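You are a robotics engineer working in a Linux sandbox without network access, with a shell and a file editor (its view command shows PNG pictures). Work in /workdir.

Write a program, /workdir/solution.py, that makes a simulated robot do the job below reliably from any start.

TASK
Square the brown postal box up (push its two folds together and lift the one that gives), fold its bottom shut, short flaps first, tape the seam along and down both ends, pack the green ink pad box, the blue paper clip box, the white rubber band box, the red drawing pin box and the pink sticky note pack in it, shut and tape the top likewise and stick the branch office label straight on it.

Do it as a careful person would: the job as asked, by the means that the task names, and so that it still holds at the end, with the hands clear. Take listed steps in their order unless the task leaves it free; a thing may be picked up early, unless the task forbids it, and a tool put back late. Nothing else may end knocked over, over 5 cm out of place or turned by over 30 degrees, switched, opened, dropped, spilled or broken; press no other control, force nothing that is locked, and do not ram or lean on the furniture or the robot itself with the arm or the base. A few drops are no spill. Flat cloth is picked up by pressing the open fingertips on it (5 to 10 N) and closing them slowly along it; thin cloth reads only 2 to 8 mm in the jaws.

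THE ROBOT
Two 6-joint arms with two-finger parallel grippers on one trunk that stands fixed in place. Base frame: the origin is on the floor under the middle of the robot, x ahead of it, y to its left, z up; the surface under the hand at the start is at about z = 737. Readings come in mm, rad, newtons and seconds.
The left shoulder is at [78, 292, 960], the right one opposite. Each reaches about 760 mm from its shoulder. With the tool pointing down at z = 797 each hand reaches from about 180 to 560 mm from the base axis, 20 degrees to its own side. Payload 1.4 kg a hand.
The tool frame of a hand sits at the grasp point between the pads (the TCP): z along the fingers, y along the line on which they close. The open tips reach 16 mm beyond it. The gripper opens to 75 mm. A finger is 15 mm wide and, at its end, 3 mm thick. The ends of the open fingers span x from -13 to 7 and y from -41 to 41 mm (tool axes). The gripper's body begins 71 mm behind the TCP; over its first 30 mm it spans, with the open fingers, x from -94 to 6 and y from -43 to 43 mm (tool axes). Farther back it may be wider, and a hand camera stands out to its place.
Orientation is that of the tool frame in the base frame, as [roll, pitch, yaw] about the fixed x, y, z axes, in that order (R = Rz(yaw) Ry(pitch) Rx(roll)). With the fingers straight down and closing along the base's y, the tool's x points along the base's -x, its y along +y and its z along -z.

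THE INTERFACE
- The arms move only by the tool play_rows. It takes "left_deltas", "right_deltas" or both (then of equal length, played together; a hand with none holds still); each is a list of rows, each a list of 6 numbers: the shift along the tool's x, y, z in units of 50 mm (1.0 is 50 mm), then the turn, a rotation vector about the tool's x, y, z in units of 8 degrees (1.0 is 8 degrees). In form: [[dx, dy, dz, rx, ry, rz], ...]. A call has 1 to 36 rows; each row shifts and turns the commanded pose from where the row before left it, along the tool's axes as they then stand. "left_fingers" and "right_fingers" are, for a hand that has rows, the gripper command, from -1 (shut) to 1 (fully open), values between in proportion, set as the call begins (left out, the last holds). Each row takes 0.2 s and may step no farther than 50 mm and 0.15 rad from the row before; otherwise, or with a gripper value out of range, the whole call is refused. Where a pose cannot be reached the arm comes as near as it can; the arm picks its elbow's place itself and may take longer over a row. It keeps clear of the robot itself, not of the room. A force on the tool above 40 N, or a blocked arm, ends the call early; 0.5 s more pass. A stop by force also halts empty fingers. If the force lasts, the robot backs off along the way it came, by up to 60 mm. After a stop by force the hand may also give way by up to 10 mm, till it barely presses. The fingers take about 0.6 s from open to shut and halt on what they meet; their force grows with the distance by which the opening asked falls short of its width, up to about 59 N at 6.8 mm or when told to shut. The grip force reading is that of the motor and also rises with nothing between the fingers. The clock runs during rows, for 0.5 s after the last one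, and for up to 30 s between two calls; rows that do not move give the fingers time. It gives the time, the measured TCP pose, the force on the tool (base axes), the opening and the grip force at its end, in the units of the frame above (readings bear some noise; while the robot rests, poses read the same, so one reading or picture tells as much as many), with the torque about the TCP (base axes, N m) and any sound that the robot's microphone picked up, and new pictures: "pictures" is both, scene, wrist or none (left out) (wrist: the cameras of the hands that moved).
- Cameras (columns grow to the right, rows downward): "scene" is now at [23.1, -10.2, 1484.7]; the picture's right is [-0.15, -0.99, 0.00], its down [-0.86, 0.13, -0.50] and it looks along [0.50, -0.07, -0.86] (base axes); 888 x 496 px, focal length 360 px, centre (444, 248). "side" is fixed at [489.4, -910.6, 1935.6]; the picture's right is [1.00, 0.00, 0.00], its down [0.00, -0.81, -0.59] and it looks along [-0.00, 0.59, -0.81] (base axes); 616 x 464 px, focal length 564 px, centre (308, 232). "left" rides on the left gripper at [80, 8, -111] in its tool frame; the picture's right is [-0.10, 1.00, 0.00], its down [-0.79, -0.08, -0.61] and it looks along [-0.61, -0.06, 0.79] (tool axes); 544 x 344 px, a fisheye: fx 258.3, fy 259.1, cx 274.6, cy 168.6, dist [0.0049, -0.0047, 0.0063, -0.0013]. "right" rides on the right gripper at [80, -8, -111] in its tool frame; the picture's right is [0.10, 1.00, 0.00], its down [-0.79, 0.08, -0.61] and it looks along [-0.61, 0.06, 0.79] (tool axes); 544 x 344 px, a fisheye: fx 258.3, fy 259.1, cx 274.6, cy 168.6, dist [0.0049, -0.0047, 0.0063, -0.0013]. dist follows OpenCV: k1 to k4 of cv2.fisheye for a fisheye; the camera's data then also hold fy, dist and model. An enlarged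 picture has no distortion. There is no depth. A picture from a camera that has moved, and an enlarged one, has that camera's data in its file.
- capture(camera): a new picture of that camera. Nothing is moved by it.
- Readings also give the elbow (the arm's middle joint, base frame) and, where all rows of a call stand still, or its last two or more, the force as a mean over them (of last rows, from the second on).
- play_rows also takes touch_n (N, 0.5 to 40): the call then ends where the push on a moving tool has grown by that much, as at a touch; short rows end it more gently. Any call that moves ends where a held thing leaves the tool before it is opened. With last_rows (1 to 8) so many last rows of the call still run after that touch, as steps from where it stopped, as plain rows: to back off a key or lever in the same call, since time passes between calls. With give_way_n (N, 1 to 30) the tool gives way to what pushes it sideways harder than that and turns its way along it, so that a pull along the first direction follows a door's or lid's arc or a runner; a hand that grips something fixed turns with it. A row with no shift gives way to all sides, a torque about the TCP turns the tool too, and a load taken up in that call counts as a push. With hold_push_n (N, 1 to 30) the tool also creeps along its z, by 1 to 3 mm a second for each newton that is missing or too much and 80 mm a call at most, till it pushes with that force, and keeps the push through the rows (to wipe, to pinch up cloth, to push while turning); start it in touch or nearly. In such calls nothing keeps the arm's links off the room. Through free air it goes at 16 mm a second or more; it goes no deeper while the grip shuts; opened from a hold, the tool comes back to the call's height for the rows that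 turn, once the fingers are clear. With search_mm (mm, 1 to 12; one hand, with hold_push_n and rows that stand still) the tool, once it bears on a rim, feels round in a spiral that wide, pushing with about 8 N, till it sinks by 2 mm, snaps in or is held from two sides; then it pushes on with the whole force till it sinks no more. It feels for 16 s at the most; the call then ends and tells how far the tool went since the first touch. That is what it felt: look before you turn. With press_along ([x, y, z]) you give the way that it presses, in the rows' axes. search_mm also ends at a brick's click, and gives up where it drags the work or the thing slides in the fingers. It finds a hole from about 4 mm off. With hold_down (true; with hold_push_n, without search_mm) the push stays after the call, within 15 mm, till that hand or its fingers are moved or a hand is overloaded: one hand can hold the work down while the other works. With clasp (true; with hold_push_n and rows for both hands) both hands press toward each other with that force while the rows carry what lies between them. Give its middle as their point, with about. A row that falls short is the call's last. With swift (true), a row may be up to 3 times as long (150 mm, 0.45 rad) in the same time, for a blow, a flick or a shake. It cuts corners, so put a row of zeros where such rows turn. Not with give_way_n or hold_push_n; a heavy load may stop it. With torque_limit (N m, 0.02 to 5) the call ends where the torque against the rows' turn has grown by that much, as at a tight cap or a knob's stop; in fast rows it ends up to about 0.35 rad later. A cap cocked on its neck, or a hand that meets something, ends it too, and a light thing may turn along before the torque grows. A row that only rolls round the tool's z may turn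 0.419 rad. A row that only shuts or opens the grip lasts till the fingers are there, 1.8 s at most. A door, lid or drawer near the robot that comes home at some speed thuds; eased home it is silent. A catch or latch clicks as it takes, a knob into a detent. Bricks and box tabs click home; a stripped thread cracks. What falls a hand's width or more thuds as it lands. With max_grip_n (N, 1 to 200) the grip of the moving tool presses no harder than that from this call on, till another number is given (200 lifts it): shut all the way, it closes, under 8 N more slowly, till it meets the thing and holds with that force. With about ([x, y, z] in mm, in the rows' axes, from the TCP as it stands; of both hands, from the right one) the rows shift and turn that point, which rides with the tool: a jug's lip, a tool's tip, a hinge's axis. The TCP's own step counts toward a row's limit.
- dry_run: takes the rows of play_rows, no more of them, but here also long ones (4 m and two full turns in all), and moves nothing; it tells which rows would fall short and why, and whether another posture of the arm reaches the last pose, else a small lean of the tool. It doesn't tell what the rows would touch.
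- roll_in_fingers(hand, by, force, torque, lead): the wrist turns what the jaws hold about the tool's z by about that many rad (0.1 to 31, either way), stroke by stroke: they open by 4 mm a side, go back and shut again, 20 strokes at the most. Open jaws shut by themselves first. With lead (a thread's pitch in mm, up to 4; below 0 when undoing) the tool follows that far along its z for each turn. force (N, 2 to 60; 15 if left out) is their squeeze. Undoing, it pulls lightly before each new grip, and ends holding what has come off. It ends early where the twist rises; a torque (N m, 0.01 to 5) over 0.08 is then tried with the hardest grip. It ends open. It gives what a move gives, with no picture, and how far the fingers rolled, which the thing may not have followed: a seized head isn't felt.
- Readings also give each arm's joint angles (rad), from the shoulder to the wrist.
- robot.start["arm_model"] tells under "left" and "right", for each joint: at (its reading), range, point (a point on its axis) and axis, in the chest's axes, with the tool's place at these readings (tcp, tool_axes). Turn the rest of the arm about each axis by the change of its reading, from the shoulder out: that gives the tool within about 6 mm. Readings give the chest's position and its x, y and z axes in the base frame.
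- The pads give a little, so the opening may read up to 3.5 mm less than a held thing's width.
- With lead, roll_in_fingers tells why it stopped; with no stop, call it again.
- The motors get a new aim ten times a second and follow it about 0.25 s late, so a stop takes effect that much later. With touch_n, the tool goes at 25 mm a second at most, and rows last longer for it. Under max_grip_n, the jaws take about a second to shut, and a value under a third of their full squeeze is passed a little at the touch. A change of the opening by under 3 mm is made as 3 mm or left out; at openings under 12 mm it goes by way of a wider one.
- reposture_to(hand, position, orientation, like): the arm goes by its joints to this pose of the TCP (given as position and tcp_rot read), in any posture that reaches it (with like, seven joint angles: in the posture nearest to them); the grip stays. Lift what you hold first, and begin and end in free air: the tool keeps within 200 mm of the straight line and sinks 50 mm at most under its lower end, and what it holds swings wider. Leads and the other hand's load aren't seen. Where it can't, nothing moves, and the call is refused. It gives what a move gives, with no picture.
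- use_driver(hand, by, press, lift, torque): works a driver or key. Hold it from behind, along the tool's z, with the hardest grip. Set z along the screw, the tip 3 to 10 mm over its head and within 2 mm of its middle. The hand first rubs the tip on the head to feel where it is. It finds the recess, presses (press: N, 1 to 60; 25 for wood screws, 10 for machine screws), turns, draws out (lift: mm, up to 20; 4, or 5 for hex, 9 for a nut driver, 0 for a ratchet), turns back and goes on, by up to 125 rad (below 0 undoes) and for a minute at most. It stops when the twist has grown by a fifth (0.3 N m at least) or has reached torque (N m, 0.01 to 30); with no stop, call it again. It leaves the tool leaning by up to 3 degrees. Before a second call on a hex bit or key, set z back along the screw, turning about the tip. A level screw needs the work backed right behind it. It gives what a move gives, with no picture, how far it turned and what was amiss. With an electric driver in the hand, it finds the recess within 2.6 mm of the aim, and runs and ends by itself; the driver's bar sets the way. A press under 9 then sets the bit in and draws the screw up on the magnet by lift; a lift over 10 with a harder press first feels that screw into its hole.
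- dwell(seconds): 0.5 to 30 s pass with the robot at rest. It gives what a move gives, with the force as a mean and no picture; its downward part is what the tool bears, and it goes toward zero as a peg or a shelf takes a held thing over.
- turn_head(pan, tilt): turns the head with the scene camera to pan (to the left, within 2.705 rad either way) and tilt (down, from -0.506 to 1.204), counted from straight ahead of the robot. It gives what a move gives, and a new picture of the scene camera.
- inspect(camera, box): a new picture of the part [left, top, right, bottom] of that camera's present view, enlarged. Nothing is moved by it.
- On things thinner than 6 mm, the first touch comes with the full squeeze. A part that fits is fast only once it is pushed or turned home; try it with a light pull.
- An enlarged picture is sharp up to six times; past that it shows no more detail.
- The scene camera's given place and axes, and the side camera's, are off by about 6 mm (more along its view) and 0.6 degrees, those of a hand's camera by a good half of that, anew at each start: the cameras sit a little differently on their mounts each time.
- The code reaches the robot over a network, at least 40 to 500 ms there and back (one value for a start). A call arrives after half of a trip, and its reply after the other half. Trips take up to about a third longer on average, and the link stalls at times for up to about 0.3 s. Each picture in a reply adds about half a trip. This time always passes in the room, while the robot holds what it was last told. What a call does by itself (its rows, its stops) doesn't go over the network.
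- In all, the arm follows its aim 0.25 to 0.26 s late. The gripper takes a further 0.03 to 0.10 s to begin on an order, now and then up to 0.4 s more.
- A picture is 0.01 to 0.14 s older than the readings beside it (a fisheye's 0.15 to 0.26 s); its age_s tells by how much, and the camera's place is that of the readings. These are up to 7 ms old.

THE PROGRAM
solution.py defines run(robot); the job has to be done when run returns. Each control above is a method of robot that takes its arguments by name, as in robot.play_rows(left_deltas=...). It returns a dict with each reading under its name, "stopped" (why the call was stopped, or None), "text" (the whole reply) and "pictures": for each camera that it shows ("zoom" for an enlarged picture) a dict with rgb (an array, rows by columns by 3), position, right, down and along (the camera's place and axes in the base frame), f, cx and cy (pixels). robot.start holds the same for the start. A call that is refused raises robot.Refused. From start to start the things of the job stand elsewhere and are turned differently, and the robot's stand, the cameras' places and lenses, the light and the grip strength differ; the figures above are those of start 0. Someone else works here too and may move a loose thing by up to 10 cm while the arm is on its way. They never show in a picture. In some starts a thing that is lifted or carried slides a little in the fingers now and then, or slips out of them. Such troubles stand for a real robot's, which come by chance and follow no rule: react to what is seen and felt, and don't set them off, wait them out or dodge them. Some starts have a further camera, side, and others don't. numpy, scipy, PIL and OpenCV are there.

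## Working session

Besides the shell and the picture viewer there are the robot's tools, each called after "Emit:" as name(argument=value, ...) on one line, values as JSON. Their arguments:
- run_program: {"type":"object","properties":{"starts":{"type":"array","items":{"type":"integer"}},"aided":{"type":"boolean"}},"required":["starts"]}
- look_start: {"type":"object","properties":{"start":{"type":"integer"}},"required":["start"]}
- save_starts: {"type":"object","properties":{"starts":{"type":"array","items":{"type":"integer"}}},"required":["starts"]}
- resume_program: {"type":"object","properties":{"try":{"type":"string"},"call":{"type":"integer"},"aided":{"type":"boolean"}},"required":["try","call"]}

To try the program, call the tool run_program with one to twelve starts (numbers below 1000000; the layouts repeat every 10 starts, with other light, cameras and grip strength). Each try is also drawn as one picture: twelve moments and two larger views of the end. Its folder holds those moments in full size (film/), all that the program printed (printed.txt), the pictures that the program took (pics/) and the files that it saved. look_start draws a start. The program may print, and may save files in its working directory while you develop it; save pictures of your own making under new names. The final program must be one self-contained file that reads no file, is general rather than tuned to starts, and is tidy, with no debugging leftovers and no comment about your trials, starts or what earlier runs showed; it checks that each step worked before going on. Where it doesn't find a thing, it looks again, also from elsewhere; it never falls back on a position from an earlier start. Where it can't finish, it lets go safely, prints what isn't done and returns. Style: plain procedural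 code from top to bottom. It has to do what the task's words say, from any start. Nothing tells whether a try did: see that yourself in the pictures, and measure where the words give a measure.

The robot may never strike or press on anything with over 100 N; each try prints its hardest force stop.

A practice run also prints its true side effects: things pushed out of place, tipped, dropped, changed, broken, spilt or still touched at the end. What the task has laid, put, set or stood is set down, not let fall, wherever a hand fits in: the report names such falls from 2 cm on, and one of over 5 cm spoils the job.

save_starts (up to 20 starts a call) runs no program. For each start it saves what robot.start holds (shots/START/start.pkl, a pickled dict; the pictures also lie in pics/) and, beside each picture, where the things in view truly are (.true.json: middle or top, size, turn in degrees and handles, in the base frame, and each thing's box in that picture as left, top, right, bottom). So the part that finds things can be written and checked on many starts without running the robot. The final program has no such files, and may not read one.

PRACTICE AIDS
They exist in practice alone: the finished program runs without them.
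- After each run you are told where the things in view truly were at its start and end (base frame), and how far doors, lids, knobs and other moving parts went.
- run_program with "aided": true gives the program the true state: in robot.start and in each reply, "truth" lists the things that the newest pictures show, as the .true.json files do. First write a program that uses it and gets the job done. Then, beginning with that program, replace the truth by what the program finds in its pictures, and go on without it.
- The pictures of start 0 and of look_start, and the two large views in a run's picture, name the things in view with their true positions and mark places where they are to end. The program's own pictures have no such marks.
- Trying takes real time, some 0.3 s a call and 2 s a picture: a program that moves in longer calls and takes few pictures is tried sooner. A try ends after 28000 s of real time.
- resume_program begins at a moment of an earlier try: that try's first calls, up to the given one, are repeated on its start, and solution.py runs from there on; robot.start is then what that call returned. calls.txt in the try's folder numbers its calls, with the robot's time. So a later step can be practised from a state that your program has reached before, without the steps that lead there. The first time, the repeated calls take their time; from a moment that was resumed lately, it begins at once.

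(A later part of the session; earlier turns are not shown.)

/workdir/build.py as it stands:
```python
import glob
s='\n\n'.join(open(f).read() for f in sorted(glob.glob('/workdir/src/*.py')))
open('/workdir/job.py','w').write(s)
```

```bash
cd /workdir && ls && cat full.py && cat dev.py && cat s.sh l.sh last.sh && wc -l src/*.py
```

```text
__pycache__
build.py
dev.py
exp.py
full.py
job.py
l.sh
last.sh
lib.py
mock.py
mocks.sh
mont.py
off.py
old
outs.sh
pics
runs
s.sh
shots
solution.py
src
start0
sub.py
t1.py
t2.py
v
vf.py
wrapper.py
from dev import *
def setup(steps):
    D.patience=2;f=steps[15]
    def crease_top(): goods();f[1](*f[2:])
    steps[15]=(f[0],crease_top)
    return steps[:21]
"""dev harness: runs job.STEPS with truth logging, state pickles (auto resume) and hooks from exp.py"""
import sys,os,glob,pickle,contextlib,traceback,shutil,time,copy
import job
from job import *
from PIL import Image
np.set_printoptions(precision=1,suppress=True,linewidth=220)
D=SimpleNamespace(n=0,T={},k=0,heard=[],t=0)
class Proxy:
    def __init__(s,r): s.r=r;s.start=r.start;s.Refused=r.Refused
    def __getattr__(s,name):
        def f(**k):
            r=getattr(s.r,name)(**k);D.n+=1;note(r)
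            if r.get('stopped'): print(D.n,'STOPPED',r['stopped'])
            odd=[l for l in r['text'].split('\n') if 'reach' in l or 'short' in l or 'clear' in l]
            if odd: print(D.n,'TEXT',odd)
            if r.get('heard'): D.heard.append((D.n,r['heard']))
            return r
        return f
def note(r):
    if 'time_s' in r: D.t=r['time_s'];D.m=D.n
    for t in r.get('truth',[]) or []: D.T[t['name'].replace('brown postal box ','')]=dict(t,n=D.n)
def save(i):
    pickle.dump((vars(D),{k:v for k,v in vars(S).items() if k!='robot' and (k!='views' or i==1)},i),open(f'state_{i:02d}_{D.n}_t{D.t}.pkl','wb'))
def main(robot):
    import exp
    P=Proxy(robot);first=0;t=robot.start.get('time_s',1)
    if t>0:
        fs=[f for f in glob.glob('/workdir/runs/*/state_*_t*.pkl') if abs(float(f.split('_t')[-1][:-4])-t)<.06]
        for f in sorted(fs,key=os.path.getmtime)[::-1]:
            d,s,first=pickle.load(open(f,'rb'))
            if 'left_position' not in robot.start or norm(vec(*s['reply']['left_position'])-robot.start['left_position'])<3: break
        vars(D).update(d);D.n=getattr(D,'m',D.n-1);S.box_seen=None;vars(S).update(s);S.robot=P;D.k=0;print('resumed',f)
    else: note(robot.start);D.first=robot.start['pictures'];job.begin(P)
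    steps=exp.setup(list(job.STEPS))
    for i,(name,fn,*a) in enumerate(steps):
        if i<first: continue
        if i>first: save(i)
        print(f'== {i} {fn.__name__} call {getattr(D,"m",D.n)} t {D.t}')
        if not job.carried_out(name,fn,*a): return print('GAVE UP')
    save(len(steps));print('== end call',D.m,'t',D.t)
def run(robot):
    shutil.copy('/workdir/exp.py','exp.txt');shutil.copy('/workdir/job.py','job.txt')
    with open('out.txt','w',buffering=1) as f, contextlib.redirect_stdout(f):
        try: main(robot)
        except SystemError: print('ENOUGH Error')
        except Exception: print(D.n,D.t,''.join(traceback.format_exc().splitlines(True)[7:])[-400:])
        if D.heard: print('heard',*[f"{n}:{str(h).replace(', ','').replace('rip','r')}" for n,h in D.heard][-20:])
PARTS={'brown postal box':('centre',(0,0,-76.7)),'back wall':('centre',(0,0,76.7)),'right wall':('centre',(111.7,0,0)),'left wall':('centre',(-111.7,0,0))}
for _e,_s in (('bottom',-1),('top',1)):
    PARTS.update({f'front {_e} flap':('pivot',(0,45.5*_s,-76.7)),f'back {_e} flap':('pivot',(0,45.5*_s,76.7)),f'right {_e} flap':('pivot',(111.7,41.5*_s,0)),f'left {_e} flap':('pivot',(-111.7,41.5*_s,0))})
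def boxpose(age=2):
    k=[n for n in PARTS if n in D.T and D.T[n]['n']>=D.n-age and PARTS[n][0] in D.T[n]]
    if len(k)<3: return None
    th=shear();a=np.array([PARTS[n][1] for n in k],float);b=np.array([D.T[n][PARTS[n][0]] for n in k])
    h=np.clip(a[:,2]+75,0,150);e=a[:,0]-np.clip(a[:,0],-110,110);a[:,0]+=h*cos(th)+e*(sin(th)-1);a[:,2]+=h*(sin(th)-1)-e*cos(th)
    R=Rotation.align_vectors(b-b.mean(0),a-a.mean(0))[0].as_matrix()
    return b.mean(0)-R@a.mean(0),R
def shear():
    c=[(D.T[n]['n'],180-D.T[n]['now'] if n=='back wall' else D.T[n]['now']) for n in('back wall','left wall','right wall') if n in D.T];return max(c)[1] if c else 90
def boxline(age=2):
    o=''.join(' '+''.join(w[0] for w in n.split()[:2])+'=%d'%D.T[n]['now'] for n in sorted(D.T,key=lambda n:n.split()[::-1]) if 'flap' in n and D.T[n]['n']>=D.n-age and abs(D.T[n]['now'])>2.5);b=boxpose(age)
    if not b: return '?'+o
    d=(b[0]-S.box.place[:3]-middle(S.box)*Z)@turn(Z,S.box.place[3]);tilt=np.degrees(np.arccos(min(1,abs(b[1][2]).max())))
    return '%s yaw%+.1f'%(d,wrap(azimuth(b[1][:,0])+90-S.box.place[3],180))+(' TILT%.0f'%tilt if tilt>1.5 else '')+' w=%d'%shear()+o
def snap(name,point=None,radius=170,cam=None):
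    pics=D.first;cam=cam or('side' if 'side' in pics else 'scene');point=S.box.place[:3]+(middle(S.box)+25)*Z if point is None else point
    if cam=='side' and cam not in S.view: S.view[cam]=view_of(pics[cam],cam)
    v=job.close_up(cam,point,radius);Image.fromarray(v.rgb).save(f'{D.n:03d}_{name.replace(" ","_")}.png');return v
def goods():
    b=boxpose(9)
    if b: print('  goods',*[f"{g.name[:2]}{((D.T[g.name]['centre']-b[0])@turn(Z,S.box.place[3])+vec(0,0,47.3)).round().astype(int)}" for g in GOODS if norm(D.T[g.name]['centre']-b[0])<130])
def trace(name):
    if not D.trace: return
    snap(name);print(D.n,name,boxline(0),'|',*[f'{h[0]}{(feel(h).p-S.arm[h].aim.p).round().astype(int)}F{feel(h).force.round().astype(int)}' for h in HANDS if norm(S.arm[h].aim.force)>0])
def troubled():
    D.k+=1;print(D.n,'  in',*[f.name for f in traceback.extract_tb(sys.exc_info()[2])[1:]]);trace('trouble')
    if D.k>getattr(D,'patience',3): raise SystemError('enough')
job.troubled=troubled;job.trace=trace;D.trace=True
_fit_box=job.fit_box
def fit_box(views,*a):
    before=copy.deepcopy(S.box);r=_fit_box(views,*a)
    if hasattr(S,'robot'):
        print(D.n,'   true',boxline());pickle.dump((views,a,before,S.table,copy.deepcopy(D.T),D.n),open(f'fit_{D.n:03d}.pkl','wb'))
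    return r
job.fit_box=fit_box
job.Slot.__new__.__defaults__=(0,)
#!/bin/bash
# s.sh n [context]: troubles of the last n runs
for d in $(ls -d /workdir/runs/*/ | sort -V | tail -${1:-1}); do echo "#### $(basename $d) $(grep '^== ' $d/out.txt | awk '{printf "%s:%s ", $2, ($2=="end"?$4:$5)}')"
grep -B${2:-1} 'Trouble\|TEXT\|   in \|goods\|GAVE\|Error\|tape \[\|label \|^heard' $d/out.txt | grep -v '^--\|STOPPED\|raise \|~~' | sed 's/ [bflr]b=[89][09]//g;s/array//g;s/  */ /g;s/ w=90//;s/Trouble with/!!/;s/; the commanded pose.*//' | cut -c1-170; done
#!/bin/bash
/workdir/last.sh ${1:-6} ${2:-250} '[0-9]*.png' | sed 's/ [bflr]b=[89][09]//g;s/array//g;s/  */ /g;s/ w=90//' | grep -v 'moved \[ *-\?[0-6] *-\?[0-6] *-\?[0-3]\] q 0.[234]\|find.*q 0.[345]\|stays.*q 0.[345]\|^resumed' | cut -c1-150
#!/bin/bash
# last.sh cols width glob...
d=$(ls -dt /workdir/runs/*/ | head -1); cd $d; echo $d; cat out.txt
rm -f /workdir/v/a.png; if [ $# -gt 0 ]; then c=$1; w=$2; shift; shift; python3 /workdir/mont.py /workdir/v/a.png $c $w $(ls -tr $@); fi
   91 src/00_basics.py
  108 src/10_arm.py
  138 src/20_motion.py
  155 src/30_plan.py
  102 src/40_camera.py
  112 src/45_survey.py
  114 src/50_fit.py
  279 src/55_things.py
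  122 src/60_square.py
  227 src/62_carry.py
  155 src/64_fold.py
  183 src/70_tape.py
   77 src/75_pack.py
   14 src/80_label.py
  109 src/90_main.py
 1986 total
```

```bash
cd /workdir && cp full.py exp.py && python3 build.py && cat solution.py | head -20
```

```text
import sys,os; sys.path.insert(0,'/workdir'); sys.dont_write_bytecode=True
os.environ.setdefault('OMP_NUM_THREADS','1')
import dev
def run(robot): dev.run(robot)
```

Emit:
run_program(starts=[6,0,3], aided=true)

```text
start 6: the program ran to its end; ended at 397 s after 156 calls; force stops 0; side effects: none; picture: runs/079_start6/film.png
truly, at the start (base frame, mm): brown postal box middle [453.0, 29.0, 744.0], turned -87.0 degrees; green ink pad box middle [482.0, 236.0, 761.0], turned 87.0 degrees; brown postal box inside top [413.0, 27.0, 820.0], turned -87.0 degrees; blue paper clip box middle [592.0, 231.0, 763.0], turned 87.0 degrees; white rubber band box middle [418.0, 329.0, 765.0], turned 87.0 degrees; red drawing pin box middle [600.0, 320.0, 764.0], turned 87.0 degrees; pink sticky note pack middle [512.0, 324.0, 766.0], turned 87.0 degrees; branch office label middle [492.0, -503.0, 817.0], turned -90.0 degrees; brown postal box back bottom flap middle [377.0, -125.0, 753.0], turned to 0.0 degrees (shut 90.0, open 0.0); brown postal box right bottom flap middle [383.0, -160.0, 746.0], turned to -0.0 degrees (shut 90.0, open 0.0); goods board middle [506.0, 280.0, 746.0], turned 87.0 degrees; brown postal box front bottom flap middle [369.0, 25.0, 744.0], turned to 0.0 degrees (shut 90.0, open 0.0); brown postal box left bottom flap middle [371.0, 60.0, 750.0], turned to 0.0 degrees (shut 90.0, open 0.0); brown postal box back wall middle [461.0, -120.0, 753.0], turned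 to 178.0 degrees (shut 90.0, open 0.0); brown postal box right wall middle [463.0, -156.0, 746.0], turned to 2.0 degrees (shut 90.0, open 0.0); brown postal box left wall middle [451.0, 64.0, 750.0], turned to 2.0 degrees (shut 90.0, open 0.0)
truly, at the end (base frame, mm): brown postal box middle [251.0, -22.0, 863.0], turned -101.0 degrees; green ink pad box middle [482.0, 236.0, 761.0], turned 87.0 degrees; brown postal box inside top [326.0, -37.0, 903.0], turned -101.0 degrees; blue paper clip box middle [592.0, 231.0, 763.0], turned 87.0 degrees; white rubber band box middle [418.0, 329.0, 765.0], turned 87.0 degrees; red drawing pin box middle [600.0, 320.0, 764.0], turned 87.0 degrees; pink sticky note pack middle [512.0, 324.0, 766.0], turned 87.0 degrees; branch office label middle [492.0, -503.0, 817.0], turned -90.0 degrees; brown postal box back bottom flap middle [380.0, -52.0, 941.0], turned to 32.7 degrees (shut 90.0, open 0.0); brown postal box right bottom flap middle [312.0, -112.0, 907.0], turned to 87.4 degrees (shut 90.0, open 0.0); brown postal box left bottom flap middle [339.0, 34.0, 910.0], turned to 82.4 degrees (shut 90.0, open 0.0); brown postal box right wall middle [304.0, -149.0, 863.0], turned to 88.3 degrees (shut 90.0, open 0.0); brown postal box left wall middle [347.0, 71.0, 863.0], turned to 88.3 degrees (shut 90.0, open 0.0); brown postal box back wall middle [400.0, -56.0, 863.0], turned to 91.7 degrees (shut 90.0, open 0.0); brown postal box right top flap middle [304.0, -149.0, 783.0], turned to 0.0 degrees (shut 90.0, open 0.0); brown postal box left top flap middle [347.0, 71.0, 783.0], turned to 0.0 degrees (shut 90.0, open 0.0)
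truly, parts that move: brown postal box back bottom flap turns from 90 (shut) to 0 (open) degrees: 0 at the start, -13.6 to 60.9 on the way, 32.7 at the end; brown postal box right bottom flap turns from 90 (shut) to 0 (open) degrees: -0 at the start, -0 to 114.1 on the way, 87.4 at the end; brown postal box front bottom flap turns from 90 (shut) to 0 (open) degrees: 0 at the start, -1.2 to 22 on the way, 8.2 at the end; brown postal box left bottom flap turns from 90 (shut) to 0 (open) degrees: 0 at the start, 0 to 114.9 on the way, 82.4 at the end; brown postal box back wall turns from 90 (shut) to 0 (open) degrees: 178 at the start, 45 to 178 on the way, 91.7 at the end; brown postal box right wall turns from 90 (shut) to 0 (open) degrees: 2 at the start, 2 to 135 on the way, 88.3 at the end; brown postal box left wall turns from 90 (shut) to 0 (open) degrees: 2 at the start, 2 to 135 on the way, 88.3 at the end; brown postal box back top flap turns from 90 (shut) to 0 (open) degrees: 0 at the start, -1.6 to 2.1 on the way, -1.6 at the end

start 0: the program ran to its end; ended at 560 s after 217 calls; force stops 0; side effects: none; picture: runs/079_start0/film.png
truly, at the start (base frame, mm): green ink pad box middle [494.0, 313.0, 755.0], turned -99.0 degrees; brown postal box inside top [389.0, 20.0, 815.0], turned -99.0 degrees; blue paper clip box middle [385.0, 330.0, 757.0], turned -99.0 degrees; white rubber band box middle [547.0, 213.0, 759.0], turned -99.0 degrees; red drawing pin box middle [367.0, 242.0, 758.0], turned -99.0 degrees; pink sticky note pack middle [454.0, 228.0, 760.0], turned -99.0 degrees; branch office label middle [359.0, -502.0, 812.0], turned -75.0 degrees; brown postal box back bottom flap middle [323.0, -121.0,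 747.0], turned to 0.0 degrees (shut 90.0, open 0.0); brown postal box front bottom flap middle [345.0, 27.0, 738.0], turned to 0.0 degrees (shut 90.0, open 0.0); brown postal box left bottom flap middle [355.0, 61.0, 745.0], turned to 0.0 degrees (shut 90.0, open 0.0); brown postal box back wall middle [405.0, -134.0, 747.0], turned to 178.0 degrees (shut 90.0, open 0.0); brown postal box left wall middle [434.0, 49.0, 745.0], turned to 2.0 degrees (shut 90.0, open 0.0); brown postal box back top flap middle [488.0, -147.0, 747.0], turned to 0.0 degrees (shut 90.0, open 0.0); brown postal box front top flap middle [511.0, 1.0, 738.0], turned to 0.0 degrees (shut 90.0, open 0.0); brown postal box left top flap middle [513.0, 37.0, 745.0], turned to 0.0 degrees (shut 90.0, open 0.0); goods board middle [465.0, 272.0, 740.0], turned -99.0 degrees
truly, at the end (base frame, mm): brown postal box middle [419.0, -72.0, 858.0], turned -14.0 degrees; green ink pad box middle [494.0, 313.0, 755.0], turned -99.0 degrees; brown postal box inside top [438.0, 3.0, 898.0], turned -14.0 degrees; blue paper clip box middle [385.0, 330.0, 757.0], turned -99.0 degrees; white rubber band box middle [547.0, 213.0, 759.0], turned -99.0 degrees; red drawing pin box middle [367.0, 242.0, 758.0], turned -99.0 degrees; pink sticky note pack middle [454.0, 228.0, 760.0], turned -99.0 degrees; branch office label middle [359.0, -502.0, 812.0], turned -75.0 degrees; red tape gun middle [277.0, -377.0, 765.0], turned 41.0 degrees; label feeder middle [384.0, -496.0, 774.0], turned -75.0 degrees; brown postal box back bottom flap middle [456.0, 48.0, 929.0], turned to 47.8 degrees (shut 90.0, open 0.0); brown postal box left bottom flap middle [369.0, 19.0, 901.0], turned to 88.8 degrees (shut 90.0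, open 0.0); brown postal box left wall middle [333.0, 30.0, 858.0], turned to 87.4 degrees (shut 90.0, open 0.0); brown postal box back wall middle [463.0, 75.0, 858.0], turned to 92.6 degrees (shut 90.0, open 0.0); goods board middle [465.0, 272.0, 740.0], turned -99.0 degrees; brown postal box left top flap middle [333.0, 30.0, 778.0], turned to 0.0 degrees (shut 90.0, open 0.0)
truly, parts that move: brown postal box back bottom flap turns from 90 (shut) to 0 (open) degrees: 0 at the start, -15 to 90.3 on the way, 47.8 at the end; brown postal box front bottom flap turns from 90 (shut) to 0 (open) degrees: 0 at the start, -1.1 to 90.3 on the way, 52.6 at the end; brown postal box left bottom flap turns from 90 (shut) to 0 (open) degrees: 0 at the start, 0 to 115.3 on the way, 88.8 at the end; brown postal box back wall turns from 90 (shut) to 0 (open) degrees: 178 at the start, 81.4 to 178 on the way, 92.6 at the end; brown postal box left wall turns from 90 (shut) to 0 (open) degrees: 2 at the start, 2 to 135 on the way, 87.4 at the end; brown postal box back top flap turns from 90 (shut) to 0 (open) degrees: 0 at the start, -0.1 to 5.2 on the way, 1 at the end; brown postal box front top flap turns from 90 (shut) to 0 (open) degrees: 0 at the start, -1.8 to 1.5 on the way, -0.1 at the end; brown postal box left top flap turns from 90 (shut) to 0 (open) degrees: 0 at the start, 0 to 0 on the way, 0 at the end

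start 3: the program ran to its end; ended at 778 s after 270 calls; force stops 0; side effects: none; picture: runs/079_start3/film.png
truly, at the start (base frame, mm): green ink pad box middle [517.0, 435.0, 769.0], turned -92.0 degrees; brown postal box inside top [455.0, 153.0, 828.0], turned -102.0 degrees; blue paper clip box middle [407.0, 438.0, 771.0], turned -92.0 degrees; white rubber band box middle [582.0, 343.0, 773.0], turned -92.0 degrees; red drawing pin box middle [400.0, 348.0, 772.0], turned -92.0 degrees; pink sticky note pack middle [488.0, 345.0, 774.0], turned -92.0 degrees; branch office label middle [406.0, -366.0, 825.0], turned -100.0 degrees; brown postal box back bottom flap middle [381.0, 16.0, 761.0], turned to 0.0 degrees (shut 90.0, open 0.0); brown postal box right bottom flap middle [377.0, -19.0, 754.0], turned to -0.0 degrees (shut 90.0, open 0.0); brown postal box back wall middle [463.0, -2.0, 761.0], turned to 178.0 degrees (shut 90.0, open 0.0); brown postal box right wall middle [455.0, -36.0, 754.0], turned to 2.0 degrees (shut 90.0, open 0.0); brown postal box front bottom flap middle [412.0, 163.0, 752.0], turned to 0.0 degrees (shut 90.0, open 0.0); brown postal box left bottom flap middle [423.0, 196.0, 758.0], turned to 0.0 degrees (shut 90.0, open 0.0); brown postal box left wall middle [501.0, 179.0, 758.0], turned to 2.0 degrees (shut 90.0, open 0.0); brown postal box back top flap middle [545.0, -19.0, 761.0], turned to 0.0 degrees (shut 90.0, open 0.0); brown postal box right top flap middle [534.0, -52.0, 754.0], turned to -0.0 degrees (shut 90.0, open 0.0)
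truly, at the end (base frame, mm): brown postal box middle [496.0, -30.0, 871.0], turned -8.0 degrees; green ink pad box middle [517.0, 435.0, 769.0], turned -92.0 degrees; brown postal box inside top [507.0, 46.0, 911.0], turned -8.0 degrees; blue paper clip box middle [407.0, 438.0, 771.0], turned -92.0 degrees; white rubber band box middle [582.0, 343.0, 773.0], turned -92.0 degrees; red drawing pin box middle [400.0, 348.0, 772.0], turned -92.0 degrees; pink sticky note pack middle [488.0, 345.0, 774.0], turned -92.0 degrees; branch office label middle [406.0, -366.0, 825.0], turned -100.0 degrees; brown postal box front bottom flap middle [499.0, -9.0, 949.0], turned to 33.5 degrees (shut 90.0, open 0.0); brown postal box left bottom flap middle [433.0, 57.0, 914.0], turned to 87.8 degrees (shut 90.0, open 0.0); brown postal box back bottom flap middle [511.0, 93.0, 940.0], turned to 51.9 degrees (shut 90.0, open 0.0); brown postal box left wall middle [395.0, 62.0, 871.0], turned to 90.8 degrees (shut 90.0, open 0.0); brown postal box back wall middle [515.0, 123.0, 871.0], turned to 89.2 degrees (shut 90.0, open 0.0); brown postal box right bottom flap middle [579.0, 36.0, 915.0], turned to 86.4 degrees (shut 90.0, open 0.0); brown postal box left top flap middle [394.0, 62.0, 791.0], turned to -1.3 degrees (shut 90.0, open 0.0); brown postal box front top flap middle [497.0, -27.0, 788.0], turned to 4.9 degrees (shut 90.0, open 0.0)
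truly, parts that move: brown postal box back bottom flap turns from 90 (shut) to 0 (open) degrees: 0 at the start, -6.7 to 90.3 on the way, 51.9 at the end; brown postal box right bottom flap turns from 90 (shut) to 0 (open) degrees: -0 at the start, -0 to 114.9 on the way, 86.4 at the end; brown postal box back wall turns from 90 (shut) to 0 (open) degrees: 178 at the start, 45 to 178 on the way, 89.2 at the end; brown postal box right wall turns from 90 (shut) to 0 (open) degrees: 2 at the start, 2 to 135 on the way, 87.7 at the end; brown postal box front bottom flap turns from 90 (shut) to 0 (open) degrees: 0 at the start, -5.4 to 69.2 on the way, 33.5 at the end; brown postal box left bottom flap turns from 90 (shut) to 0 (open) degrees: 0 at the start, 0 to 115.7 on the way, 87.8 at the end; brown postal box left wall turns from 90 (shut) to 0 (open) degrees: 2 at the start, 2 to 135 on the way, 90.8 at the end; brown postal box back top flap turns from 90 (shut) to 0 (open) degrees: 0 at the start, -0.2 to 18.6 on the way, 7.9 at the end
```

```bash
cd /workdir && ./s.sh 3 2
```

```text
#### 079_start0 0:0 1:14 2:54 3:64 4:78 5:93 6:163 7:185 
 box [468 -41 20 95 12 48 90 90] moved [48 6 30] q 0.03 121 true [52.1 16.5 0.4] yaw+39.7 w=87 bb=47 fb=9 lb=85 rb=88
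 box [480 -37 29 88 73 49 90 90] moved [60 10 40] q 0.29 123 true [-6.3 0.1 0.3] yaw+0.0 w=87 bb=47 fb=9 lb=85 rb=88
!! folding the bottom shut: the long flaps did not go down.
123 in fold_flaps
 find tape [ 282.4 -373. 736.9 42.1] m 0.70 q 0.24
 stays [ 0.1 -2.2 -2.9 -0.7] q 0.33
205 TEXT ["right hand out of reach, approached as far as the arm can: row 2 (row 2: the arm would meet the robot's body; short by 13.0 mm and 0.0 rad)"]
!! taping the bottom: an arm did not follow its aim.
206 in tape_seam take_gun move play
 find tape [ 280.8 -372.1 737.2 39.8] m 0.70 q 0.24
 stays [ 1.7 -2.9 -3. 1.7] q 0.28
215 TEXT ["right hand out of reach, approached as far as the arm can: row 2 (row 2: the arm would meet the robot's body; short by 12.0 mm and 0.0 rad)"]
!! taping the bottom: an arm did not follow its aim.
216 in tape_seam take_gun move play
217 trouble [-5. 4.7 0.4] yaw-0.5 w=87 bb=47 lb=88 |
ENOUGH Error
#### 079_start3 0:0 1:14 2:40 3:50 4:64 5:79 6:201 7:222 
 box [483 85 -36 85 79 99 90 90] moved [ 61 69 -30] q 0.00 106 true [67. 15.1 1.8] yaw+50.8 w=88 bb=36 fb=9 lb=83 rb=87
 box [497 25 44 89 10 35 90 90] moved [74 9 50] q 0.27 108 true [-4.9 3.9 1.7] yaw+0.8 w=88 bb=36 fb=9 lb=83 rb=87
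!! folding the bottom shut: the long flaps did not go down.
108 in fold_flaps
 box [542 118 32 93 65 75 90 90] moved [74 47 30] q -0.01 149 true [32.7 37.8 1.7] yaw+48.9 w=88 bb=52 fb=19 lb=86 rb=88
 box [505 111 51 89 81 54 90 90] moved [37 40 49] q 0.30 151 true [-4.1 3.8 1.7] yaw+0.3 w=88 bb=52 fb=19 lb=86 rb=88
!! folding the bottom shut: the long flaps did not go down.
151 in fold_flaps
259 taped [ 16.3 -20.3 -0.3] yaw+6.2 w=92 fb=33 bt=18 | l[-5 -4 2]F[ 1 -1 -21]
 box [508 48 82 90 55 50 90 90] moved [ 27 -24 14] q 0.27 269 true [-2.2 1.4 1.7] yaw+0.4 bb=51 fb=33 lb=87 rb=86 ft=4
!! taping the bottom: the tape does not hold the seam from end to end.
269 in tape_seam
270 trouble [-2.2 1.4 1.7] yaw+0.4 bb=51 fb=33 lb=87 rb=86 ft=4 |
ENOUGH Error
#### 079_start6 0:0 1:14 2:57 3:67 4:81 5:95 
 box [445 56 -33 85 44 86 90 90] moved [ 43 83 -30] q 0.03 123 true [60.4 27.6 2.8] yaw+51.7 w=88 bb=33 fb=8 lb=82 rb=87
 box [463 -4 47 90 10 33 90 90] moved [60 23 50] q 0.30 125 true [ 2.5 -0. 2.8] yaw+1.7 w=88 bb=33 fb=8 lb=82 rb=87
!! folding the bottom shut: the long flaps did not go down.
125 in fold_flaps
 box [455 -44 -8 90 10 33 90 90] moved [1 0 0] q 0.23 142 true [2.1 3.7 2.8] yaw+0.5 w=88 bb=32 fb=8 lb=82 rb=87
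144 short [-62.4 -4.6 2.8] yaw-2.1 w=88 bb=32 lb=82 rb=87 | l[-12 13 -37]F[1 0 0] r[-15 -7 -36]F[ 1 -1 1]
!! folding the bottom shut: the short flaps did not go flat.
145 in fold_flaps
 box [387 -43 -10 88 10 33 86 82] moved [0 0 0] q 0.33 152 true [3.4 3.5 2.8] yaw+0.2 w=88 bb=32 fb=8 lb=82 rb=87
154 short [-61.7 -5. 2.8] yaw-1.2 w=88 bb=32 lb=82 rb=87 | l[-12 13 -38]F[0 1 0] r[-17 -9 -31]F[ 1 -1 0]
!! folding the bottom shut: the short flaps did not go flat.
155 in fold_flaps
156 trouble [-61.6 -5.1 2.8] yaw-1.1 w=88 bb=32 lb=82 rb=87 |
ENOUGH Error
```

```bash
cd /workdir && cat src/00_basics.py src/10_arm.py src/20_motion.py
```

```text
"""Squares up a flat postal box, shuts and tapes its bottom, packs it, shuts and tapes its top and labels it.

Lengths are in mm, angles in degrees and forces in N. Places are in the base frame unless told otherwise.
"""
import itertools
from collections import namedtuple
from types import SimpleNamespace

import cv2
import numpy as np
from scipy.spatial.transform import Rotation

S = SimpleNamespace()  # all that is known about the robot and the room during a run


def trace(name): pass  # DEV
def troubled(): pass  # DEV
class Failed(Exception):
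    """A step of the job did not work."""


class Strayed(Failed):
    """An arm has left its path without meeting anything."""


# ---------------------------------------------------------------- geometry

X, Y, Z = np.eye(3)
NIL = np.zeros(3)


def vec(*values):
    return np.array(values, float)


def cos(angle):
    return np.cos(np.radians(angle))


def sin(angle):
    return np.sin(np.radians(angle))


def atan2(y, x):
    return np.degrees(np.arctan2(y, x))


def wrap(angle, period=360):
    return (angle + period / 2) % period - period / 2


def dot(a, b):
    return np.einsum("...i,...i", a, b)


def norm(v):
    return np.sqrt(dot(v, v))


def unit(v):
    return v / (norm(v)[..., None] + 1e-12)


def level(azimuth):
    """The horizontal unit vector with this azimuth."""
    return np.stack([cos(azimuth), sin(azimuth), np.zeros(np.shape(azimuth))], -1)


def azimuth(v):
    return atan2(v[..., 1], v[..., 0])


def turn(axis, angle=1.0):
    """The rotation by angle about a unit axis, or by a rotation vector alone."""
    return Rotation.from_rotvec(np.radians(axis * angle)).as_matrix()


def turn_vector(R):
    return np.degrees(Rotation.from_matrix(R).as_rotvec())


def axes(z, x):
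    """The frame with this z axis whose x axis is as near to x as it can be."""
    z = unit(z)
    x = unit(x - z * (x @ z))
    return np.stack([x, np.cross(z, x), z], -1)


def pointing(heading, dip, roll=0):
    """A tool's axes with the fingers along a heading and dip; the camera is underneath, or rolled toward the left."""
    return turn(Z, heading) @ turn(Y, 90 + dip) @ turn(Z, roll)
# ---------------------------------------------------------------- the arms

HANDS = ("left", "right")
SIDE = {"left": -1, "right": 1}
SHOULDER = {"left": vec(60, 300, 960), "right": vec(60, -300, 960)}
UPPER_ARM, FOREARM, WRIST_LINK, ELBOW_BEND = 264, 252.2, 74, 13.76
WRIST_TO_TCP = vec(44, 0, 166.3)
JOINT_MIN, JOINT_MAX = vec(-148, -88, 24, -88, 10, -118), vec(173, 118, 172, 88, 170, 118)
SOFTNESS = np.degrees(1 / vec(80, 80, 80, 10, 10, 10))  # lag of each motor, degrees per N m
FRICTION = vec(0.3, 1.0, 0.82, 0.5, 0.68, 0.54)  # lag of each motor while it moves
FLEX = vec(0.04, 0.05, 0.03, 0.4, 0.7, 0.7)  # give between motor and link, degrees per N m
PLAY = vec(0.16, 0.08, 0.02, 0.09, 0.08, 0.09)  # by how much a link trails its motor
SLACK = vec(0, 0, 0, 0.12, 0.03, 0.03)  # by how much the least weight shifts a link
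# The errors that differ from run to run, by rows: joint offsets, the camera's seat and the arm's foot (shift, turn).
NO_ERROR = np.zeros((3, 6))
USUAL_ERROR = np.array([[0] * 6, [0] * 6, [0, 0, 0, 0.15, -0.7, 0]])
ERROR_SPREAD = np.array([[0.6, 0.4, 0.7, 2.5, 2.5, 3.5], [3.5, 3.5, 3.5, 0.3, 0.3, 0.3], [5, 4, 3, 0.25, 0.3, 0.1]])
TIP = vec(0, 0, 16)

# The tool point `at` is to be at p, with the tool's axes R, and to push with `force`; the fingers go to `gap` on the way.
Aim = namedtuple("Aim", "p R force at gap", defaults=(NIL, TIP, None))


def shifted(aim, by):
    """The aim moved by a vector, without its push."""
    return aim._replace(p=aim.p + by, force=NIL)


def pushing(aim, force):
    return aim._replace(force=force)


def opened(aim, gap):
    return aim._replace(gap=gap)


def footing(hand, error):
    """Where the arm's first joint is and how it is turned; with its own errors unless others are given."""
    foot = (S.arm[hand].error if error is None else error)[2]
    return SHOULDER[hand] + foot[:3], turn(foot[3:])


def posture(hand, q, error=None):
    """Forward kinematics: the TCP, the tool's axes, and each joint's pivot and axis."""
    side, (foot, tilt) = SIDE[hand], footing(hand, error)
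    out, across, up = level(side * q[..., 0]) @ tilt.T, level(side * q[..., 0] + 90) @ tilt.T, tilt @ Z
    pitch = np.cumsum(q[..., 1:4], -1) - vec(0, ELBOW_BEND, 0)
    links = [sin(pitch[..., i, None]) * out + cos(pitch[..., i, None]) * up for i in range(3)]
    shoulder = foot + 20 * out
    elbow = shoulder + UPPER_ARM * links[0]
    wrist = elbow + FOREARM * links[1]
    knuckle = wrist + WRIST_LINK * links[2]
    hinge = np.cross(across, links[2])
    swing, roll = side * (q[..., 4, None] - 90), side * q[..., 5, None]
    z = cos(swing) * links[2] - sin(swing) * across
    x = cos(roll) * hinge + sin(roll) * np.cross(z, hinge)
    R = np.stack([x, np.cross(z, x), z], -1)
    pivots = np.stack([shoulder - 20 * out, shoulder, elbow, wrist, knuckle, knuckle], -2)
    joint_axes = np.stack([side * up + 0 * z, across, across, across, side * hinge, side * z], -2)
    return SimpleNamespace(p=knuckle + R @ WRIST_TO_TCP, R=R, pivots=pivots, axes=joint_axes)


def joints_at(hand, tcp, R, error=None):
    """Inverse kinematics: the joint angles for poses of the tool, and how far each is within the arm's range."""
    side, (foot, tilt) = SIDE[hand], footing(hand, error)
    knuckle = (tcp - R @ WRIST_TO_TCP - foot) @ tilt
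    heading = azimuth(knuckle)
    out, across = level(heading), level(heading + 90)
    x, z = R[..., 0] @ tilt, R[..., 2] @ tilt
    link = unit(z - across * dot(z, across)[..., None])
    span = knuckle - WRIST_LINK * link - 20 * out
    bend = np.degrees(np.arccos(np.clip((dot(span, span) - UPPER_ARM**2 - FOREARM**2) / (2 * UPPER_ARM * FOREARM), -1, 1)))
    q2 = 90 - atan2(span[..., 2], dot(span, out)) - atan2(FOREARM * sin(bend), UPPER_ARM + FOREARM * cos(bend))
    q3 = bend + ELBOW_BEND
    q4 = wrap(90 - q2 - q3 - atan2(link[..., 2], dot(link, out)))
    hinge = np.cross(across, link)
    swing = atan2(-dot(z, across), dot(z, link))
    roll = atan2(dot(np.cross(hinge, x), z), dot(hinge, x))
    q = np.stack([side * heading, q2, q3, q4, 90 + side * swing, side * roll], -1)
    return q, np.minimum(np.minimum(q - JOINT_MIN, JOINT_MAX - q).min(-1), (512 - norm(span)) / 2)


def joints_for(hand, aims, error=None):
    return joints_at(hand, np.array([aim.p - aim.R @ aim.at for aim in aims]), np.array([aim.R for aim in aims]), error)


def torques(arm, point, force):
    """What a force at a point does to each joint, in N m."""
    return dot(arm.axes, np.cross(point[..., None, :] - arm.pivots, force[..., None, :])) / 1000


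def weight_torques(arm):
    """What the arm's own weight does to each joint."""
    pivots = np.moveaxis(arm.pivots, -2, 0)
    parts = [((pivots[i] + pivots[i + 1]) / 2, weight, i) for i, weight in ((1, 12), (2, 9), (3, 4.5), (4, 4))]
    parts.append((arm.p + arm.R @ vec(-32, 0, -90), 6, 5))
    return sum(torques(arm, point, -weight * Z) * (np.arange(6) <= last) for point, weight, last in parts)


def sag(hand, q, heading, effort):
    """By how much the links stand beyond their motors, which last moved along heading and exert effort on the work."""
    torque = weight_torques(posture(hand, q)) - effort
    return FLEX * torque + SLACK * np.tanh(torque / 0.05) - PLAY * np.clip(heading, -1, 1)


def load_torques(hand, arm):
    load = S.arm[hand].load
    return torques(arm, arm.p + arm.R @ load.centre, load.weight * Z) if load else np.zeros(6)
# ---------------------------------------------------------------- moving and feeling

# What a hand carries and by which grip: its weight and, in the tool's frame, its centre and the balls that cover it.
Load = namedtuple("Load", "thing grip weight centre balls")


def read_pose(hand):
    return vec(*S.reply[hand + "_position"]), Rotation.from_euler("xyz", S.reply[hand + "_tcp_rot"]).as_matrix()


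def read_joints(hand):
    return joints_for(hand, [Aim(*read_pose(hand), at=NIL)], NO_ERROR)[0][0]


def gap(hand):
    return S.reply[hand + "_finger_gap"]


def true_joints(hand, effort=0):
    arm, q = S.arm[hand], read_joints(hand)
    return q + arm.error[0] + sag(hand, q, arm.heading, effort + load_torques(hand, posture(hand, q)))


def take_over(hand):
    """Carry on from where the arm stands, whatever it was meant to do."""
    arm = S.arm[hand]
    arm.q = true_joints(hand)
    now = posture(hand, arm.q)
    arm.aim = Aim(now.p, now.R, at=NIL)


def feel(hand, at=None):
    """Where the tool truly is and with what force it pushes, from the lag of its motors."""
    arm = S.arm[hand]
    at = arm.aim.at if at is None else at
    now = posture(hand, true_joints(hand))
    lag = joints_for(hand, [arm.sent], NO_ERROR)[0][0] - read_joints(hand)
    lag -= 0.8 * FRICTION * arm.heading.clip(-1, 1) + SOFTNESS * load_torques(hand, now)
    levers = torques(now, now.p + now.R @ at, np.eye(3)).T
    rows = np.vstack([levers * (SOFTNESS / FRICTION)[:, None], np.eye(3) / 20])
    force = np.linalg.lstsq(rows, np.r_[lag / FRICTION, NIL], rcond=None)[0]
    now = posture(hand, true_joints(hand, levers @ force))
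    return Aim(now.p + now.R @ at, now.R, force, at)


def gone_slack(hand):
    """Whether the motors bear next to nothing although they have been told to push."""
    borne = norm(vec(*S.reply[hand + "_force"]))
    return borne < 5 and min(norm(S.arm[hand].aim.force), norm(feel(hand).force)) > borne + 9


def blend(a, b, count):
    """Even steps from the aim a to the aim b."""
    swing = turn_vector(a.R.T @ b.R)
    return [Aim(a.p + (b.p - a.p) * s, a.R @ turn(swing, s), a.force + (b.force - a.force) * s, a.at + (b.at - a.at) * s, b.gap)
            for s in np.arange(1, count + 1) / count]


def step_count(a, b, mm, deg):
    shift = norm(b.p - a.p - a.R @ (b.at - a.at))
    return int(np.ceil(max(shift / mm, norm(turn_vector(a.R.T @ b.R)) / deg, norm(b.force - a.force) / 4, 1e-6)))


def commands(hand, aims):
    """The poses to ask for so that the soft arm truly follows the aims and pushes as they say."""
    arm = S.arm[hand]
    q = joints_for(hand, aims)[0]
    headings = []
    for step in np.diff(q, axis=0, prepend=[arm.q]):
        arm.heading = arm.heading + (np.sign(step) - arm.heading) * np.minimum(1, abs(step) / 0.4)
        headings.append(arm.heading)
    arm.q, arm.aim = q[-1], aims[-1]
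    poses = posture(hand, q)
    effort = torques(poses, np.array([a.p for a in aims]), np.array([a.force for a in aims])) + load_torques(hand, poses)
    q = q - arm.error[0] - sag(hand, q, headings, effort) + FRICTION * headings + SOFTNESS * effort
    poses = posture(hand, np.clip(q, JOINT_MIN, JOINT_MAX), NO_ERROR)
    return [Aim(p, R, at=NIL) for p, R in zip(poses.p, poses.R)]


def play(paths, **options):
    """Send one aim a row for each hand in paths; the fingers are set as the first row begins."""
    rows = {hand: [] for hand in paths}
    for goals in zip(*[commands(hand, aims) for hand, aims in paths.items()]):
        count = max(step_count(S.arm[hand].sent, goal, 49, 8.4) for hand, goal in zip(paths, goals))
        for hand, goal in zip(paths, goals):
            for pose in blend(S.arm[hand].sent, goal, count):
                last, S.arm[hand].sent = S.arm[hand].sent, pose
                rows[hand].append(np.r_[(pose.p - last.p) @ last.R / 50, turn_vector(last.R.T @ pose.R) / 8].tolist())
    for hand, aims in paths.items():
        if aims[-1].gap is not None:
            S.arm[hand].gap = aims[-1].gap
            options[hand + "_fingers"] = float(aims[-1].gap / 37.5 - 1)
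    for first in range(0, max(map(len, rows.values())), 36):
        S.reply = S.robot.play_rows(**{hand + "_deltas": rows[hand][first:first + 36] for hand in rows}, **options)
        stopped = S.reply["stopped"]
        lost = [hand for hand in HANDS if stopped or hand + " hand out of reach" in S.reply["text"] or gone_slack(hand)]
        for hand in lost:
            S.arm[hand].sent = Aim(*read_pose(hand), at=NIL)
            if not (stopped and hand in paths):  # a stop resets the commanded pose by itself
                S.reply = S.robot.reposture_to(hand=hand, position=S.reply[hand + "_position"], orientation=S.reply[hand + "_tcp_rot"])
            take_over(hand)
        if lost:
            raise Failed(stopped) if stopped else Strayed("an arm did not follow its aim")


def move(paths, mm=25, deg=6, rest=1, **options):
    """Go straight through lists of aims, one for each hand; the hands pass their n-th aims together."""
    last, calls = {hand: S.arm[hand].aim for hand in paths}, []
    for index in range(max(map(len, paths.values()))):
        goals = {hand: aims[min(index, len(aims) - 1)] for hand, aims in paths.items()}
        count = max(step_count(last[hand], goals[hand], mm, deg) for hand in paths)
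        if not calls or any(goals[hand].gap != last[hand].gap for hand in paths):
            calls.append({hand: [] for hand in paths})
        for hand in paths:
            calls[-1][hand] += blend(last[hand], goals[hand], count)
        last = goals
    for call in calls:
        play({hand: aims + aims[-1:] * rest for hand, aims in call.items()}, **options)


def fingers(hand, opening, rows=3, **options):
    play({hand: [opened(S.arm[hand].aim, opening)] * rows}, **options)


def settle(*hands, within=1.2):
    """Nudge joints that friction has left short, till the free tools are where they are meant to be."""
    for _ in range(3):
        astray = []
        for hand in hands:
            arm, q = S.arm[hand], true_joints(hand)
            if norm(posture(hand, q).p - posture(hand, arm.q).p) > within:
                short = arm.q - q
                lead = np.sign(short) * np.maximum(np.sign(short) * (arm.heading + short / FRICTION), 0.7)
                arm.heading = np.where(abs(short) > 0.07, np.clip(lead, -2.5, 2.5), arm.heading)
                astray.append(hand)
        if not astray:
            return
        play({hand: [S.arm[hand].aim] * 2 for hand in astray})
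```

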